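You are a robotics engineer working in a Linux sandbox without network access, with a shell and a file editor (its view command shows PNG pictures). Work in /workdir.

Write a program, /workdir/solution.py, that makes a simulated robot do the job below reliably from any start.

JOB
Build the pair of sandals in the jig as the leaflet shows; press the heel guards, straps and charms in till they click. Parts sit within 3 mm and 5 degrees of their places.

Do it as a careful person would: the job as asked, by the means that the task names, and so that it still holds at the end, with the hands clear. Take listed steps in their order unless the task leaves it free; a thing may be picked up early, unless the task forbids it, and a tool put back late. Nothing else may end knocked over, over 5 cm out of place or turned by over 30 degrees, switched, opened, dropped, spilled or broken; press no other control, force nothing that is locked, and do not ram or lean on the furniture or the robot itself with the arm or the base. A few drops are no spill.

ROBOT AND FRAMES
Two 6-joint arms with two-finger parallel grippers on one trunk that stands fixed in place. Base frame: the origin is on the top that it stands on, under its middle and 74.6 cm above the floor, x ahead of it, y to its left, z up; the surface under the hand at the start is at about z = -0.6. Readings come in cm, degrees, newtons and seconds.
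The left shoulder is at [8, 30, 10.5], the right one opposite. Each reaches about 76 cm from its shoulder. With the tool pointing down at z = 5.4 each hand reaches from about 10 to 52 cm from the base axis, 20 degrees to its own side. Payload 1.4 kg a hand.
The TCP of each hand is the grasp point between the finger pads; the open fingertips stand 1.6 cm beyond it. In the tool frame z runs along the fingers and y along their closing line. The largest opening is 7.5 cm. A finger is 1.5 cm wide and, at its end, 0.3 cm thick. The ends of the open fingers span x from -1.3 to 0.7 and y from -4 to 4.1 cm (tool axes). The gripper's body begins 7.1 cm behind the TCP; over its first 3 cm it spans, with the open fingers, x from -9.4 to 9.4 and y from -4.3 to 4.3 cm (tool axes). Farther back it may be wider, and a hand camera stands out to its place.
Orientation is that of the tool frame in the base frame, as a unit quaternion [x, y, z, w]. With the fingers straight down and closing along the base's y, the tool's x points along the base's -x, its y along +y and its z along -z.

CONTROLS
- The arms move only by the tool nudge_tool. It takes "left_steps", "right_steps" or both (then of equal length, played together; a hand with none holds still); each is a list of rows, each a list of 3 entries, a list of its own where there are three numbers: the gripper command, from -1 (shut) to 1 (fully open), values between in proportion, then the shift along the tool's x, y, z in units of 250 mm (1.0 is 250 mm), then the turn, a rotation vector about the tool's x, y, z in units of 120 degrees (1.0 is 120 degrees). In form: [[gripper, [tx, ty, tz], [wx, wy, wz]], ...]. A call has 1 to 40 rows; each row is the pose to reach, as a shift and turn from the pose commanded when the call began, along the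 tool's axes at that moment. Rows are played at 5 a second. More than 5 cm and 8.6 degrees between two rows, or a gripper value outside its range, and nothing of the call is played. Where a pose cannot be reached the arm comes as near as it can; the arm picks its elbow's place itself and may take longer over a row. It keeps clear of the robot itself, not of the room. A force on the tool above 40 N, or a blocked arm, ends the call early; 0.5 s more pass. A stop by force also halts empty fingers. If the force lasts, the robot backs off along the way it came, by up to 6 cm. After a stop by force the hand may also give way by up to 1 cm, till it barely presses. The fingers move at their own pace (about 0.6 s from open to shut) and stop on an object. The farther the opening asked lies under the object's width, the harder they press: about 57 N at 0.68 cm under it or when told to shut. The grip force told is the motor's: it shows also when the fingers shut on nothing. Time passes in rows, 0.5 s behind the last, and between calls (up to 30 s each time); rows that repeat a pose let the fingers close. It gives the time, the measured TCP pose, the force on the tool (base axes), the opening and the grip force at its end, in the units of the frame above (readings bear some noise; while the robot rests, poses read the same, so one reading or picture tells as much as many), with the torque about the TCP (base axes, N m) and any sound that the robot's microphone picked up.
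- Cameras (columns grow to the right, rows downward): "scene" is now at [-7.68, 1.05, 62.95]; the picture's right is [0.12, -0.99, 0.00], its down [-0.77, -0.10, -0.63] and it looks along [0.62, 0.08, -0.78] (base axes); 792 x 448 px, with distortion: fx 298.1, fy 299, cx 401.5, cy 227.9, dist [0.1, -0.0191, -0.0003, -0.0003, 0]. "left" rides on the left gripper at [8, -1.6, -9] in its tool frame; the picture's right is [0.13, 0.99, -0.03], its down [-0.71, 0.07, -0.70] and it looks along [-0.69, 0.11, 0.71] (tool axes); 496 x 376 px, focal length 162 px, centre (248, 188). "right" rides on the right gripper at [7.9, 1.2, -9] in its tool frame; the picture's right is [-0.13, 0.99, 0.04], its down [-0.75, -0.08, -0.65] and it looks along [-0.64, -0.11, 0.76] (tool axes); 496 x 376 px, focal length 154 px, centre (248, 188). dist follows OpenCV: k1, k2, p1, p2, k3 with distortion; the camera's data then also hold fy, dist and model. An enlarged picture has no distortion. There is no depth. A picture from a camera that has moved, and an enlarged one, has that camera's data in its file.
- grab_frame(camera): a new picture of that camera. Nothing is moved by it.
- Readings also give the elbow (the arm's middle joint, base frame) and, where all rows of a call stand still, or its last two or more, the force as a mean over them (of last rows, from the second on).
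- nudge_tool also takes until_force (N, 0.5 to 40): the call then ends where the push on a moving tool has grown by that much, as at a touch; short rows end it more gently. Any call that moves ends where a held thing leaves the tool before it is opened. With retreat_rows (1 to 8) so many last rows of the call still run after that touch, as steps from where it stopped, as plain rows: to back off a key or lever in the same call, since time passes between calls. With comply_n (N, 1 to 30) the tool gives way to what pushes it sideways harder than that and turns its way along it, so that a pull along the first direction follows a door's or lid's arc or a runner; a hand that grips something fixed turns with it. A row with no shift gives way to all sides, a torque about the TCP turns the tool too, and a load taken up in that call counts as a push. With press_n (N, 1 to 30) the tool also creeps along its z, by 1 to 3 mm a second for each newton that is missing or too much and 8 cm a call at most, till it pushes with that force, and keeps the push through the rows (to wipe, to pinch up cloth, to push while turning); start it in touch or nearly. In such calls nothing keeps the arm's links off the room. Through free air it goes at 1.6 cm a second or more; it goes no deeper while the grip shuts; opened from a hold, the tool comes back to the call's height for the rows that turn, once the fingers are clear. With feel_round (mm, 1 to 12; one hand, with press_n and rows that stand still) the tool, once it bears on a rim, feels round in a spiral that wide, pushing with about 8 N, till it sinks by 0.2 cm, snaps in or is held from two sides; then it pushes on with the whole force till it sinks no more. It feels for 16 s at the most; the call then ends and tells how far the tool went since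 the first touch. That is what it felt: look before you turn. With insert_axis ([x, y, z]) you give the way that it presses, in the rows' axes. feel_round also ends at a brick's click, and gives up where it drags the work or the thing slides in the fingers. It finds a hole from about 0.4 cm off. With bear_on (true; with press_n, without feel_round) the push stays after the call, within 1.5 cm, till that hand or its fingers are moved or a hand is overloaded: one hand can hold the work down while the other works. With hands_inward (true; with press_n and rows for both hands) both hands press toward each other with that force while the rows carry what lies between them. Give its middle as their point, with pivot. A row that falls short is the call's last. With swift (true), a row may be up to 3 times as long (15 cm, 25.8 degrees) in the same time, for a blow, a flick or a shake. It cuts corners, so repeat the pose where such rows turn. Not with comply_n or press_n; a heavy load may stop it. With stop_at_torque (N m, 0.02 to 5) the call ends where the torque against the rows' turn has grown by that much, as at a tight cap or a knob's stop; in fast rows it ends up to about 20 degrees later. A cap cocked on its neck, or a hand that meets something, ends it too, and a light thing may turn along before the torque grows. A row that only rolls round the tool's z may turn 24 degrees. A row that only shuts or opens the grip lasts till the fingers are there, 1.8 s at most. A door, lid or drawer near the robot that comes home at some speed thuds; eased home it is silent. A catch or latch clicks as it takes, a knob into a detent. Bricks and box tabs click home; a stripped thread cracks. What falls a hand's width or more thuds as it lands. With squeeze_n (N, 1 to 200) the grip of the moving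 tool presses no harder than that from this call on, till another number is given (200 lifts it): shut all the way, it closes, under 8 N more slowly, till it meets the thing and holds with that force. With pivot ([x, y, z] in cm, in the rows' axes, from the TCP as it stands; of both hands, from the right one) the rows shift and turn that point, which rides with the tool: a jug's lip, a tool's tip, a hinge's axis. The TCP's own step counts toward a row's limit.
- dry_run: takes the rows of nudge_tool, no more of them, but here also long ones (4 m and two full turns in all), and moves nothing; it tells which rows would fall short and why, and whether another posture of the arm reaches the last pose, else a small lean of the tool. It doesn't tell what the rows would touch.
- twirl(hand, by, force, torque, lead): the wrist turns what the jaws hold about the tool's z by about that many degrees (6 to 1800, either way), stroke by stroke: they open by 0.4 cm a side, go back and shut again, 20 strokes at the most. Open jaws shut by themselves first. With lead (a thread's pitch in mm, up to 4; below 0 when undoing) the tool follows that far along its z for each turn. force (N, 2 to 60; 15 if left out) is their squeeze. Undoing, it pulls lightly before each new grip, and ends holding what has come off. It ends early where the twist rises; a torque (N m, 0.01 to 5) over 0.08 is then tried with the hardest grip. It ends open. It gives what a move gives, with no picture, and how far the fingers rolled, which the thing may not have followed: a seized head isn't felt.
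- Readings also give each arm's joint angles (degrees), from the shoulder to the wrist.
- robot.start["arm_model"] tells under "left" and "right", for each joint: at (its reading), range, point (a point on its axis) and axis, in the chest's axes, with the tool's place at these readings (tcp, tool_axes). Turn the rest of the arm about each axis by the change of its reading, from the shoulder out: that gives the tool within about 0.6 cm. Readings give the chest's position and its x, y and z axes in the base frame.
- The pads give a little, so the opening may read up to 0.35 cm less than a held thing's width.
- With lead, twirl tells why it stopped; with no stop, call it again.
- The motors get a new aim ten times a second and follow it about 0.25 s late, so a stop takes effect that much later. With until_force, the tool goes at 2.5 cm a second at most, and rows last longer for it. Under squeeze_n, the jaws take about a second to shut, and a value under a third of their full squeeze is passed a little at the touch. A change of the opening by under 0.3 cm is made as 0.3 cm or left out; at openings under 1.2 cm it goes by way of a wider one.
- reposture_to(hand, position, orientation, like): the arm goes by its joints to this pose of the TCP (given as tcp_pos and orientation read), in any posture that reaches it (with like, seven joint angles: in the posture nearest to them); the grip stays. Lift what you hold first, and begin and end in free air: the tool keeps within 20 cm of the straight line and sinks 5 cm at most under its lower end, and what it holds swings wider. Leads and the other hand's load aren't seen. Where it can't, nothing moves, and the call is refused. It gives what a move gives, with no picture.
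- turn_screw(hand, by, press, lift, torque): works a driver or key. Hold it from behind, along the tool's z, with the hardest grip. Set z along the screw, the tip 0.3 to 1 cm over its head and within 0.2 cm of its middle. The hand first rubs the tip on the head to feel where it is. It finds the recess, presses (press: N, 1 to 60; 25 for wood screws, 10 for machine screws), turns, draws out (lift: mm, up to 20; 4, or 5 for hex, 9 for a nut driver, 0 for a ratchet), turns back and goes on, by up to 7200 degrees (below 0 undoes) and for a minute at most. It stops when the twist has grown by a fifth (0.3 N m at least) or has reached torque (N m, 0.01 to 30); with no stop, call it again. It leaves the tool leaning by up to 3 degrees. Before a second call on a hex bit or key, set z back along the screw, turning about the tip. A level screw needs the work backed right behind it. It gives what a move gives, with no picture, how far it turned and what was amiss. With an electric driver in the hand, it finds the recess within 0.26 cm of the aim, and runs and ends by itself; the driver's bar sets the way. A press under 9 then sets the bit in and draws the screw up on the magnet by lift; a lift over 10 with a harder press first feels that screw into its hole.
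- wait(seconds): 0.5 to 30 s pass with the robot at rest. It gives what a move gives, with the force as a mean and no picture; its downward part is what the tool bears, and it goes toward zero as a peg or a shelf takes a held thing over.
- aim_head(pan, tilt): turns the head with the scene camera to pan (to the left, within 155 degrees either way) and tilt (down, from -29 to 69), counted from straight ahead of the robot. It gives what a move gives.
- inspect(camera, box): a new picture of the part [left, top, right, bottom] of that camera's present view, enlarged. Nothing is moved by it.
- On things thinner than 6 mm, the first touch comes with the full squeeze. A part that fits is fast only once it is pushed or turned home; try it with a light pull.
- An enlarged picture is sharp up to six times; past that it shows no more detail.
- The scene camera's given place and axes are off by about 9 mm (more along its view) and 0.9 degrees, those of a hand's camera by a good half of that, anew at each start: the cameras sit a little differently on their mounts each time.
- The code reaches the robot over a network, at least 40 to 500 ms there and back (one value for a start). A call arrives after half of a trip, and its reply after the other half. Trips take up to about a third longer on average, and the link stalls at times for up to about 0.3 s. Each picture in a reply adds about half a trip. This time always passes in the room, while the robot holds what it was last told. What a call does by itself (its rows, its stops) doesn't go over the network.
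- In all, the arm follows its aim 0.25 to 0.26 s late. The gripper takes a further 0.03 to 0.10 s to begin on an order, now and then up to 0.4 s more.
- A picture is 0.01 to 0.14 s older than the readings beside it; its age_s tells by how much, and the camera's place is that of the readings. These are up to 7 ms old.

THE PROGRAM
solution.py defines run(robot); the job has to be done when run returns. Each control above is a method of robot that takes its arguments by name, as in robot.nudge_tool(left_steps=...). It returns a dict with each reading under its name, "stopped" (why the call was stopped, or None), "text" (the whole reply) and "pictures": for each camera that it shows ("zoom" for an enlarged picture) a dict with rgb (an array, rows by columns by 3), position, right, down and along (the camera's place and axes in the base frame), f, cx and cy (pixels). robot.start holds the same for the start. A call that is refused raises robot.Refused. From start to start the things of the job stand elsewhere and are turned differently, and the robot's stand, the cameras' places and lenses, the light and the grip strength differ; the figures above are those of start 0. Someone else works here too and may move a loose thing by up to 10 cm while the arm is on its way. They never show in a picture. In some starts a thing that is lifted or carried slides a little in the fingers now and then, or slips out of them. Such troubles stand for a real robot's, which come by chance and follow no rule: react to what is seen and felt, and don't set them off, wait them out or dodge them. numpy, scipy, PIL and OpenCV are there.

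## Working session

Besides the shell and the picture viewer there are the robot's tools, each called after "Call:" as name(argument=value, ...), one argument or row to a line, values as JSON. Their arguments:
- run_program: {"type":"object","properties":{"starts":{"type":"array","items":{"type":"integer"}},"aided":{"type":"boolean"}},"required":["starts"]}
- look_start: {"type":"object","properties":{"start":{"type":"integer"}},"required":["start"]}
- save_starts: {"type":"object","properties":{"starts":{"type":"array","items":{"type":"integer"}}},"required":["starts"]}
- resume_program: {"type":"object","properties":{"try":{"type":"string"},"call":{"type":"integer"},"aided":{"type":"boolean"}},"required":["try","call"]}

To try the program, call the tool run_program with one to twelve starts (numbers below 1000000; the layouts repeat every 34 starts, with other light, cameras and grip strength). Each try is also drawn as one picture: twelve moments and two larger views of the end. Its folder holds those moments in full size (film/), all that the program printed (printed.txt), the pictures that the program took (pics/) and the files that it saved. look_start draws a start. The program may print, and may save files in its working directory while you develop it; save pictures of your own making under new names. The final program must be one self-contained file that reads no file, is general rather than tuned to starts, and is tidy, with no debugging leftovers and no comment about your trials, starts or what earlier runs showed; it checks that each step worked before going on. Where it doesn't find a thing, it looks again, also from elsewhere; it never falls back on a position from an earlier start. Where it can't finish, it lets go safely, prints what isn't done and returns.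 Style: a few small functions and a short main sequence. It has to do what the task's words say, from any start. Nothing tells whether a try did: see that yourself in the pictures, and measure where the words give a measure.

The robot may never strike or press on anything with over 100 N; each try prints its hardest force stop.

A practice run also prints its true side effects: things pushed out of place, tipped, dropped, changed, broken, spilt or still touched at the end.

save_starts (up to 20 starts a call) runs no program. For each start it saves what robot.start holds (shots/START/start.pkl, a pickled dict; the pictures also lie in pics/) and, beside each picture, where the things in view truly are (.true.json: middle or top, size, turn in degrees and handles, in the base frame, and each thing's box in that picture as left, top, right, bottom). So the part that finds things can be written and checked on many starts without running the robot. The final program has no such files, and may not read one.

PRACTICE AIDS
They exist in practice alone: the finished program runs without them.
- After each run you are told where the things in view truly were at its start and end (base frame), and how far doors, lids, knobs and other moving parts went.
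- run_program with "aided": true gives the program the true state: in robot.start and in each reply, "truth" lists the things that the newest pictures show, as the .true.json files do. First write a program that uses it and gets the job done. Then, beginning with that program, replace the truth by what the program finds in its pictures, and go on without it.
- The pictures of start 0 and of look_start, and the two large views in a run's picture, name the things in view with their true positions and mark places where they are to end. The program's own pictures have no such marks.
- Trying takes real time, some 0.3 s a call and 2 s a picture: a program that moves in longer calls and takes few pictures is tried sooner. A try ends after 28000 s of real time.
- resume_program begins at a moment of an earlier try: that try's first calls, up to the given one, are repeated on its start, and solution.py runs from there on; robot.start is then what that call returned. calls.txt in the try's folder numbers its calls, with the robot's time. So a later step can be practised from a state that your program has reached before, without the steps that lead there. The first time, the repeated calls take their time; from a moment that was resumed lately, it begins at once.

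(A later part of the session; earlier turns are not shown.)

View /workdir/v/a.png

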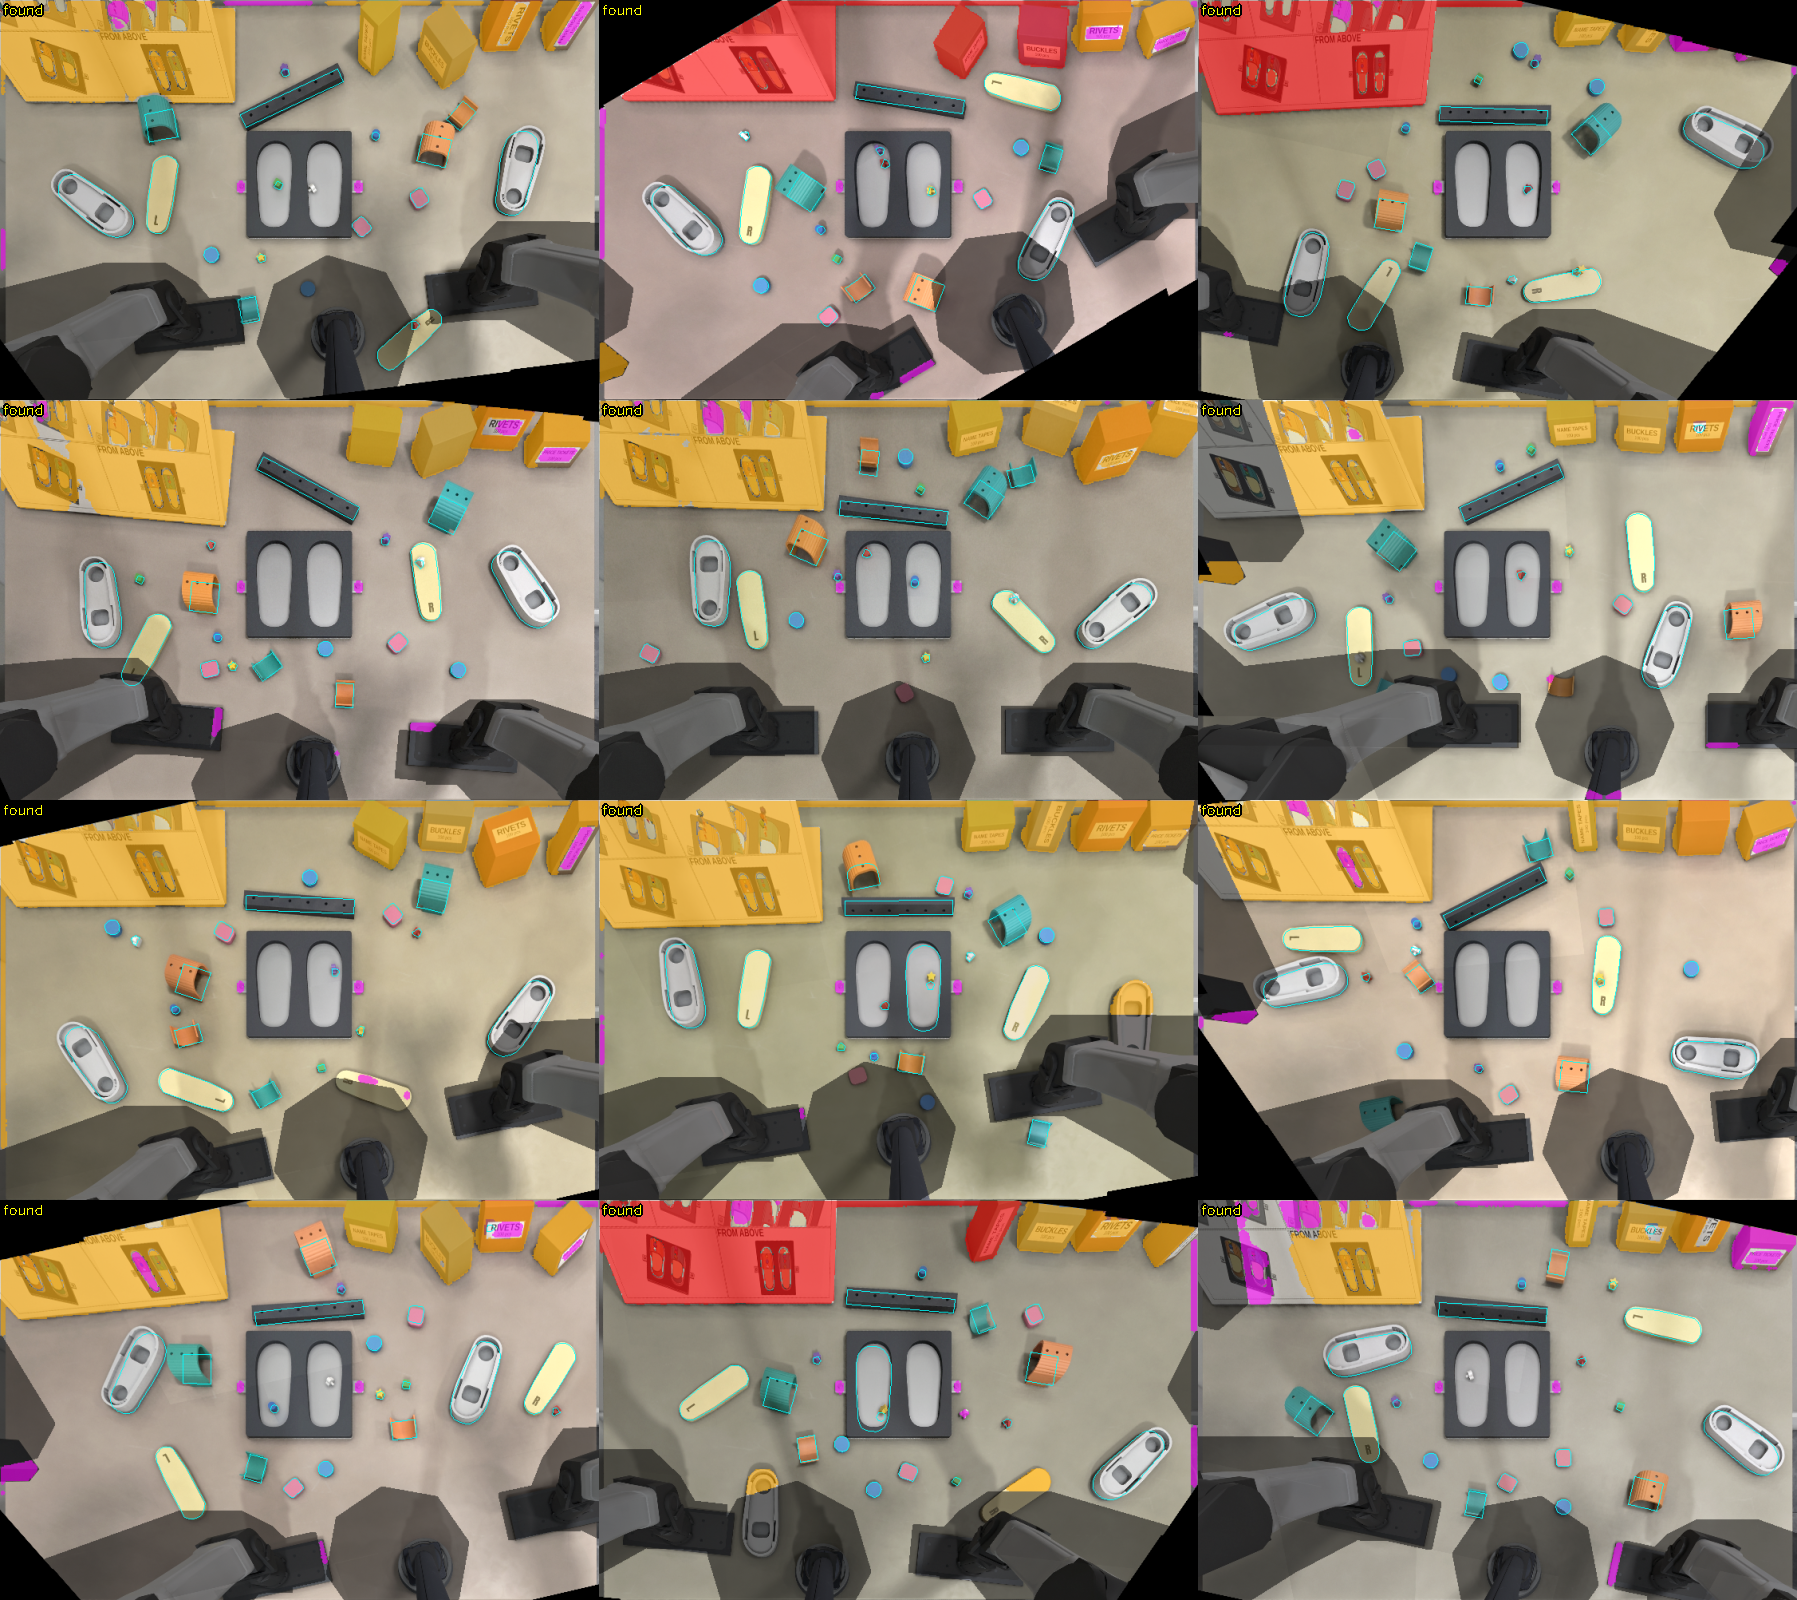

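```bash
cd /workdir; wc -l src/*.py; cat build.sh
```

```text
  179 src/1_geometry.py
    8 src/1z_dev.py
  146 src/2_parts.py
  209 src/3_vision.py
  168 src/4_arm.py
  204 src/5_survey.py
  155 src/6_moves.py
  103 src/7_bench.py
 1172 total
#!/bin/sh
# sandals.py = all sections; ./build.sh final -> solution.py without DEV lines
export LC_ALL=C; cd /workdir; cat src/[0-9]*.py > sandals.py
[ "$1" = final ] && grep -v '# DEV' sandals.py | sed 's/, like=None//' > solution.py
python3 -c "import sandals"
```

```bash
cd /workdir; cat src/1_geometry.py src/1z_dev.py src/2_parts.py
```

```text
"""Builds the pair of sandals in the jig.

All poses are 4 x 4 matrices (cm, degrees) in the jig's frame: the origin is on the table under the
jig's middle, x points to the right foot, y to the toes and z up. Parts are found by matching
their outlines in the pictures, and both arms are calibrated by looking at the jig.
"""
import copy
import itertools
from collections import namedtuple

import cv2
import numpy as np
from scipy import fft, ndimage
from scipy.interpolate import CubicSpline
from scipy.optimize import least_squares
from scipy.spatial import ConvexHull
from scipy.spatial.transform import Rotation

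cv2.setNumThreads(1)
RANDOM = np.random.default_rng(0)
norm = np.linalg.norm


class Trouble(Exception):
    """A step that did not work out."""


# ------------------------------------------------------------------ poses

def turn(axis, angle):
    """Turn(s) about 'x', 'y' or 'z'."""
    angle = np.radians(angle)
    i, j = {'x': (1, 2), 'y': (2, 0), 'z': (0, 1)}[axis]
    T = np.zeros(np.shape(angle) + (4, 4)) + np.eye(4)
    T[..., i, i] = T[..., j, j] = np.cos(angle)
    T[..., j, i] = np.sin(angle)
    T[..., i, j] = -T[..., j, i]
    return T


def pose(p=(0, 0, 0), R=np.eye(3)):
    T = np.zeros(np.broadcast_shapes(np.shape(p)[:-1], R.shape[:-2]) + (4, 4)) + np.eye(4)
    T[..., :3, :3], T[..., :3, 3] = R[..., :3, :3], p
    return T


def lift(height):
    return pose((0, 0, height))


def spin(vector):
    return Rotation.from_rotvec(vector, degrees=True).as_matrix()


def angles(T):
    return Rotation.from_matrix(T[..., :3, :3]).as_rotvec(degrees=True)


def inv(T):
    R = np.swapaxes(T[..., :3, :3], -1, -2)
    return pose(-(R @ T[..., :3, 3:])[..., 0], R)


def move(T, points):
    """Points as the pose(s) place them."""
    turned = np.asarray(points, float) @ np.swapaxes(T[..., :3, :3], -1, -2)
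    return turned + (T[..., None, :3, 3] if np.ndim(points) > 1 else T[..., :3, 3])


def gap(A, B):
    """Shift and turn, along the world's axes, that lead from A to B."""
    return np.concatenate([B[..., :3, 3] - A[..., :3, 3], angles(B @ inv(A))], -1)


def nudged(T, step):
    return pose(T[:3, 3] + step[:3], spin(step[3:]) @ T[:3, :3])


def unit(v):
    return v / (norm(v, axis=-1, keepdims=True) + 1e-12)


def tilt(T):
    return np.degrees(np.arccos(np.clip(T[..., 2, 2], -1, 1)))


def righted(down):
    """The least turn that makes this direction point down."""
    axis = np.cross(down, (0, 0, -1.)) + (1e-9, 0, 0)
    return pose(R=spin(unit(axis) * np.degrees(np.arccos(np.clip(-down[2], -1, 1)))))


def heading(T):
    return np.degrees(np.arctan2(T[1, 0] - T[0, 1], T[0, 0] + T[1, 1]))


# ------------------------------------------------------------------ outlines and solids

def arc(radius, first, last, count, centre=(0, 0)):
    a = np.radians(np.linspace(first, last, count))
    return np.c_[np.cos(a), np.sin(a)] * radius + centre


def circle(radius, count=20, centre=(0, 0)):
    return arc(radius, 0, 360, count + 1, centre)[:-1]


def rounded(width, length, radius, count=4):
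    corners = np.array([(1, 1), (-1, 1), (-1, -1), (1, -1)]) * (width / 2 - radius, length / 2 - radius)
    return np.vstack([arc(radius, 90 * k, 90 * k + 90, count, c) for k, c in enumerate(corners)])


def smooth(outline, count):
    closed = np.vstack([outline, outline[:1]])
    spline = CubicSpline(np.arange(len(closed)), closed, bc_type='periodic')
    return spline(np.arange(count) * len(outline) / count)


def grow(outline, by):
    along = unit(np.roll(outline, -1, 0) - outline)
    both = along + np.roll(along, 1, 0)
    return outline + both[:, ::-1] * (1, -1) * 2 * by / (both * both).sum(1, keepdims=True)


def mirror(outline):
    return np.asarray(outline)[::-1] * (-1, 1)


def ring(outline, z):
    return np.c_[outline, np.full(len(outline), float(z))]


def skin(*rings):
    """Triangles that join these rings."""
    a = np.array(rings, float)
    b = np.roll(a, -1, 1)
    tri = np.concatenate([np.stack(c, 2).reshape(-1, 3, 3) for c in ((a[:-1], b[:-1], b[1:]), (a[:-1], b[1:], a[1:]))])
    return tri[norm(np.cross(tri[:, 1] - tri[:, 0], tri[:, 2] - tri[:, 0]), axis=1) > 1e-9]


def loft(*rings):
    """Triangles of the closed solid through these rings."""
    first, last = (np.zeros_like(r) + np.mean(r, 0) for r in (rings[0], rings[-1]))
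    tri = skin(first, *rings, last)
    return tri if np.linalg.det(tri).sum() > 0 else tri[:, ::-1]


def prism(outline, bottom, top):
    return loft(ring(outline, bottom), ring(outline, top))


def cavity(outline, bottom, top):
    return skin(ring(grow(outline, .01), top), ring(outline, top), ring(outline, bottom), ring(grow(outline, -.01), bottom))


class Mesh:
    """A shape's triangles, with samples along its edges: place, direction and the two faces' normals."""

    def __init__(self, solids, step, shown=None, like=None):
        self.tri, self.step = np.concatenate(solids), step
        normals = unit(np.cross(self.tri[:, 1] - self.tri[:, 0], self.tri[:, 2] - self.tri[:, 0]))
        a, b = self.tri.reshape(-1, 3), np.roll(self.tri, -1, 1).reshape(-1, 3)
        index = {(tuple(p), tuple(q)): i for i, (p, q) in enumerate(zip(a.round(5), b.round(5)))}
        pairs = np.array([(i, index[q, p]) for (p, q), i in index.items() if index.get((q, p), -1) > i])
        pairs = pairs[(normals[pairs[:, 0] // 3] * normals[pairs[:, 1] // 3]).sum(1) < .9999]
        self.pair = pairs = like.pair if like else pairs  # DEV
        start, span = a[pairs[:, 0]], (b - a)[pairs[:, 0]]
        counts = np.maximum(1, np.round(norm(span, axis=1) / step)).astype(int)
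        self.count = counts = like.count if like else counts  # DEV
        i = np.repeat(np.arange(len(pairs)), counts)
        self.points = start[i] + span[i] * np.concatenate([(np.arange(n) + .5) / n for n in counts])[:, None]
        self.along, self.face1, self.face2 = unit(span)[i], normals[pairs[i, 0] // 3], normals[pairs[i, 1] // 3]
        self.weight = np.minimum(1, (norm(span, axis=1) / counts)[i] / step) * (shown(self.points) if shown else 1)
        self.sharp = (self.face1 * self.face2).sum(1) < .72
        self.convex = (np.cross(self.face1, self.face2) * self.along).sum(1) > 0
        corners = np.unique(a.round(4), axis=0)
        self.hull = corners[ConvexHull(corners).vertices]
        self.middle = (corners.min(0) + corners.max(0)) / 2
        self.size = 2 * norm(corners - self.middle, axis=1).max()
NOTE = ['']  # DEV
def log(*a):  # DEV
    np.set_printoptions(precision=2, suppress=True, linewidth=170)  # DEV
    with open('log.txt', 'a') as f: print(*[round(float(x), 2) if isinstance(x, (float, np.floating)) else x for x in a], file=f)  # DEV
def keep(tag, reply, **more):  # DEV
    p = {k: dict(v, rgb=cv2.imencode('.png', v['rgb'])[1]) for k, v in reply['pictures'].items()}  # DEV
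    import pickle  # DEV
    with open('kept.pkl', 'ab') as f: pickle.dump(dict(tag=tag, pictures=p, truth=reply.get('truth'), **more), f)  # DEV


# ------------------------------------------------------------------ the jig and the parts (right foot)

JIG_TOP, POCKET_FLOOR, SOLE_HEIGHT = .98, .37, 2.09
POCKET = smooth(np.array([
    (-.2, -8.65), (1.45, -8.4), (2.75, -7.12), (3.12, -5.05), (3.35, -2.03), (3.58, .98), (3.6, 4.01), (3.01, 6.46),
    (1.53, 8.13), (-.4, 8.58), (-2.18, 7.96), (-3.24, 6.32), (-3.55, 3.97), (-3.48, 1.01), (-3.26, -1.99),
    (-3.06, -5), (-2.75, -6.99), (-1.76, -8.24)]), 54)
HEEL = (0, -5.62)
TOE = np.array([(2.13, 6.82), (1.53, 7.44), (.815, 7.85), (-.1, 8.03), (-1.05, 7.91), (-1.88, 7.49)])
FLANK = np.array([(2.144, -5.935), (2.544, -1.53), (2.544, 1.33), (2.97, 1.33), (2.97, 5.45), (2.544, 5.45)])
RECESS = np.vstack([FLANK, (2.544, 6.11), TOE, (-2.544, 6.65), mirror(FLANK), arc(2.57, 187, 353, 11, HEEL)])
BED = np.vstack([(2.47, -1.53), (2.47, 6.11), TOE - .068 * unit(TOE - (0, 5.3)), (-2.47, 6.6), (-2.47, -1.53),
                 arc(2.09, 186, 354, 13, HEEL)])
ROUND_AT, SQUARE_AT = (0, -5.42), (0, 3.18)
PLATE = rounded(21, 21, .5)
POCKETS = POCKET + (5, 0), mirror(POCKET + (5, 0))
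JIG = Mesh([prism(PLATE, POCKET_FLOOR, JIG_TOP), prism(PLATE, 0, POCKET_FLOOR - .001),
            *(cavity(o, POCKET_FLOOR, JIG_TOP) for o in POCKETS)], .5, lambda p: abs(p[:, 2] - POCKET_FLOOR + .001) > 1e-4)
SOLE = grow(POCKET, -.09)
BED_HEIGHT, CUSHION_HEIGHT, GUARD_HEIGHT, STRAP_HEIGHT, RACK_HEIGHT, HEAD, PEG = .88, .78, 3.54, 4.6, 1.4, .8, .6
ROUND, SQUARE = circle(1.475, 24), rounded(3.37, 2.97, .68)
RACK_HOLES = [(3.6 * k - 9, 0) for k in range(6)]


def sole_mesh(flip):
    return Mesh([prism(flip(SOLE), -SOLE_HEIGHT, 0), cavity(flip(RECESS), -.5, 0),
                 cavity(circle(1.57, 20, ROUND_AT), -1.28, -.5), cavity(rounded(3.54, 3.13, .865) + SQUARE_AT, -1.28, -.5)], .3)


def guard_mesh():
    section = np.array([(2.215, GUARD_HEIGHT), (2.485, GUARD_HEIGHT), (2.485, 0), (2.215, 0)])
    return Mesh([loft(*[np.c_[np.outer(section[:, 0], way), section[:, 1]] for way in arc(1, 190.2, 349.8, 13)])], .15)


def strap_mesh():
    ways = np.vstack([(1, 0), arc(1, 0, 90, 7)])
    half = np.vstack([(2.92, 1), ways[1:] * (2.04, 1.9) + (.88, 2.7)])
    outer = np.vstack([half, mirror(half)])
    inner = outer - .37 * np.vstack([ways, mirror(ways)])
    band = loft(*[np.array([(o[0], -2.8, o[1]), (o[0], 2.8, o[1]), (i[0], 2.8, i[1]), (i[0], -2.8, i[1])]) for o, i in zip(outer, inner)])
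    tabs = [prism(rounded(.3, 3.98, .01, 2) + (x, .4), 0, 1.001) for x in (-2.765, 2.765)]
    holes = [cavity(circle(.27, 12, (0, y)), STRAP_HEIGHT - .37, STRAP_HEIGHT) for y in (-1.9, 0, 1.9)]
    return Mesh([band, *tabs, *holes], .2, lambda p: abs(p[:, 2] - 1.001) > 1e-4)


def rack_mesh():
    holes = [cavity(circle(.27, 12, at), RACK_HEIGHT - .5, RACK_HEIGHT) for at in RACK_HOLES]
    return Mesh([prism(rounded(21.6, 2.8, .03, 2), 0, RACK_HEIGHT), *holes], .2)


def charm_mesh(outline):
    peg = loft(ring(circle(.138, 12), -PEG), ring(circle(.24, 12), .19 - PEG), ring(circle(.24, 12), .001))
    return Mesh([prism(outline, 0, HEAD), peg], .08, lambda p: abs(p[:, 2] - .001) > 1e-4)


def both_halves(half):
    """A closed outline from its right half, which runs from the heel end to the toe end."""
    return np.vstack([half, mirror(half[1:-1])])


def five_times(half):
    """A five-fold outline from half a sector, which runs from a notch to the point at the toe end."""
    sector = np.vstack([half, mirror(half[1:-1])])
    return np.vstack([sector @ turn('z', 72 * k)[:2, :2].T for k in range(5)])


CHARMS = {
    'cloud': both_halves(np.array([(0, -.48), (.606, -.476), (.79, -.386), (.874, -.19), (.876, -.02), (.68, .19), (.475, .22),
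                                   (.424, .443), (.216, .601), (0, .643)])),
    'ball': circle(.777, 24),
    'star': five_times(np.array([(.305, .42), (.076, .832), (0, .867)])),
    'diamond': rounded(1.342, 1.342, .18, 3) @ turn('z', 45)[:2, :2],
    'heart': both_halves(np.array([(0, -.764), (.085, -.682), (.733, .021), (.809, .253), (.736, .518), (.514, .692), (.223, .695), (0, .525)])),
    'flower': five_times(np.array([(.317, .437), (.287, .62), (.166, .749), (0, .799)]))}


def stable_rests(mesh, symmetry):
    """Directions, in a shape's own frame, that may point down while it lies at rest."""
    planes = ConvexHull(mesh.hull).equations
    normals, depths = planes[:, :3], -planes @ (*mesh.middle, 1)
    feet = mesh.middle + normals * depths[:, None]
    stable = ((feet @ normals.T + planes[:, 3]).max(1) < .02) & (depths < 1.8 * depths.min() + .1)
    rests = []
    for normal in normals[stable][np.argsort(depths[stable])]:
        if all((symmetry[:, :3, :3] @ normal @ rest).max() < .9 for rest in rests):
            rests.append(normal)
    return rests


def orientations(rests, symmetry, step):
    """Turns that lay a shape on each of these rests at all headings, leaving out look-alikes."""
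    turns = []
    for rest in rests:
        alike = (symmetry[:, :3, :3] @ rest @ rest > .999).sum()
        turns += list(turn('z', np.arange(0, 360 / alike, step)) @ righted(rest))
    return np.array(turns)


def folds(count):
    return turn('z', np.arange(count) * 360 / count)


class Part:
    """A thing on the table. Its place is `seat` in the frame of its `host`, which it enters by `entry` cm."""

    def __init__(self, name, kind, mesh, colour, symmetry=folds(1), host=None, seat=None, entry=0., outlines=None):
        self.name, self.kind, self.mesh, self.colour, self.symmetry = name, kind, mesh, colour, symmetry
        self.host, self.seat, self.entry, self.outlines = host, seat, entry, outlines
        self.rests = stable_rests(mesh, symmetry) if outlines is None and kind != 'rack' else [np.array([0, 0, -1.])]
        self.T, self.placed, self.seen_closely, self.wrong_places = None, False, False, []

    @property
    def middle(self):
        return move(self.T, self.mesh.middle)

    def poses_at(self, point, step):
        """All the ways it may lie with its middle at the point."""
        return pose(point) @ orientations(self.rests, self.symmetry, step) @ pose(-self.mesh.middle)


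def make_parts():
    """The rack, and the parts in the order of the leaflet."""
    jig = Part('jig', 'jig', JIG, 'dark')
    jig.T, jig.placed = np.eye(4), True
    feet = [('left', mirror, -5, 'orange', [('cloud', 'white', 1), ('ball', 'blue', 24), ('star', 'yellow', 5)]),
            ('right', np.array, 5, 'teal', [('diamond', 'green', 4), ('heart', 'red', 1), ('flower', 'purple', 5)])]
    either_end = np.array([np.eye(4), lift(GUARD_HEIGHT) @ turn('y', 180)])
    either_face = np.array([np.eye(4), lift(CUSHION_HEIGHT) @ turn('y', 180)])
    parts = []
    for foot, flip, x, colour, charms in feet:
        sole = Part(foot + ' sole', 'sole', sole_mesh(flip), 'white', folds(1), jig, pose((x, 0, POCKET_FLOOR + SOLE_HEIGHT)), .6,
                    [flip(SOLE), flip(RECESS)])
        strap = Part(colour + ' strap', 'strap', strap_mesh(), colour, folds(1), sole, pose((0, 3, -1)), 1.)
        parts += [sole, strap,
                  Part(colour + ' heel guard', 'guard', guard_mesh(), colour, either_end, sole, pose((*HEEL, -1.5)), 1.5),
                  Part(foot + ' footbed', 'footbed', Mesh([prism(flip(BED), 0, BED_HEIGHT)], .3), 'cream', folds(1), sole, lift(-.5), .5, [flip(BED)])]
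        for name, outline, shade, count, at in ('round', ROUND, 'blue', 24, ROUND_AT), ('square', SQUARE, 'pink', 2, SQUARE_AT):
            parts.append(Part('%s %s cushion' % (foot, name), 'cushion', Mesh([prism(outline, 0, CUSHION_HEIGHT)], .12), shade,
                              (folds(count)[:, None] @ either_face).reshape(-1, 4, 4), sole, pose((*at, -1.28)), .78))
        for y, (name, shade, count) in zip((-1.9, 0, 1.9), charms):
            parts.append(Part('%s %s charm' % (shade, name), 'charm', charm_mesh(CHARMS[name]), shade, folds(count), strap,
                              pose((0, y, STRAP_HEIGHT)), PEG))
    parts.sort(key=lambda part: ('sole', 'cushion', 'footbed', 'guard', 'strap', 'charm').index(part.kind))
    return Part('rack', 'rack', rack_mesh(), 'dark', folds(2)), parts
```

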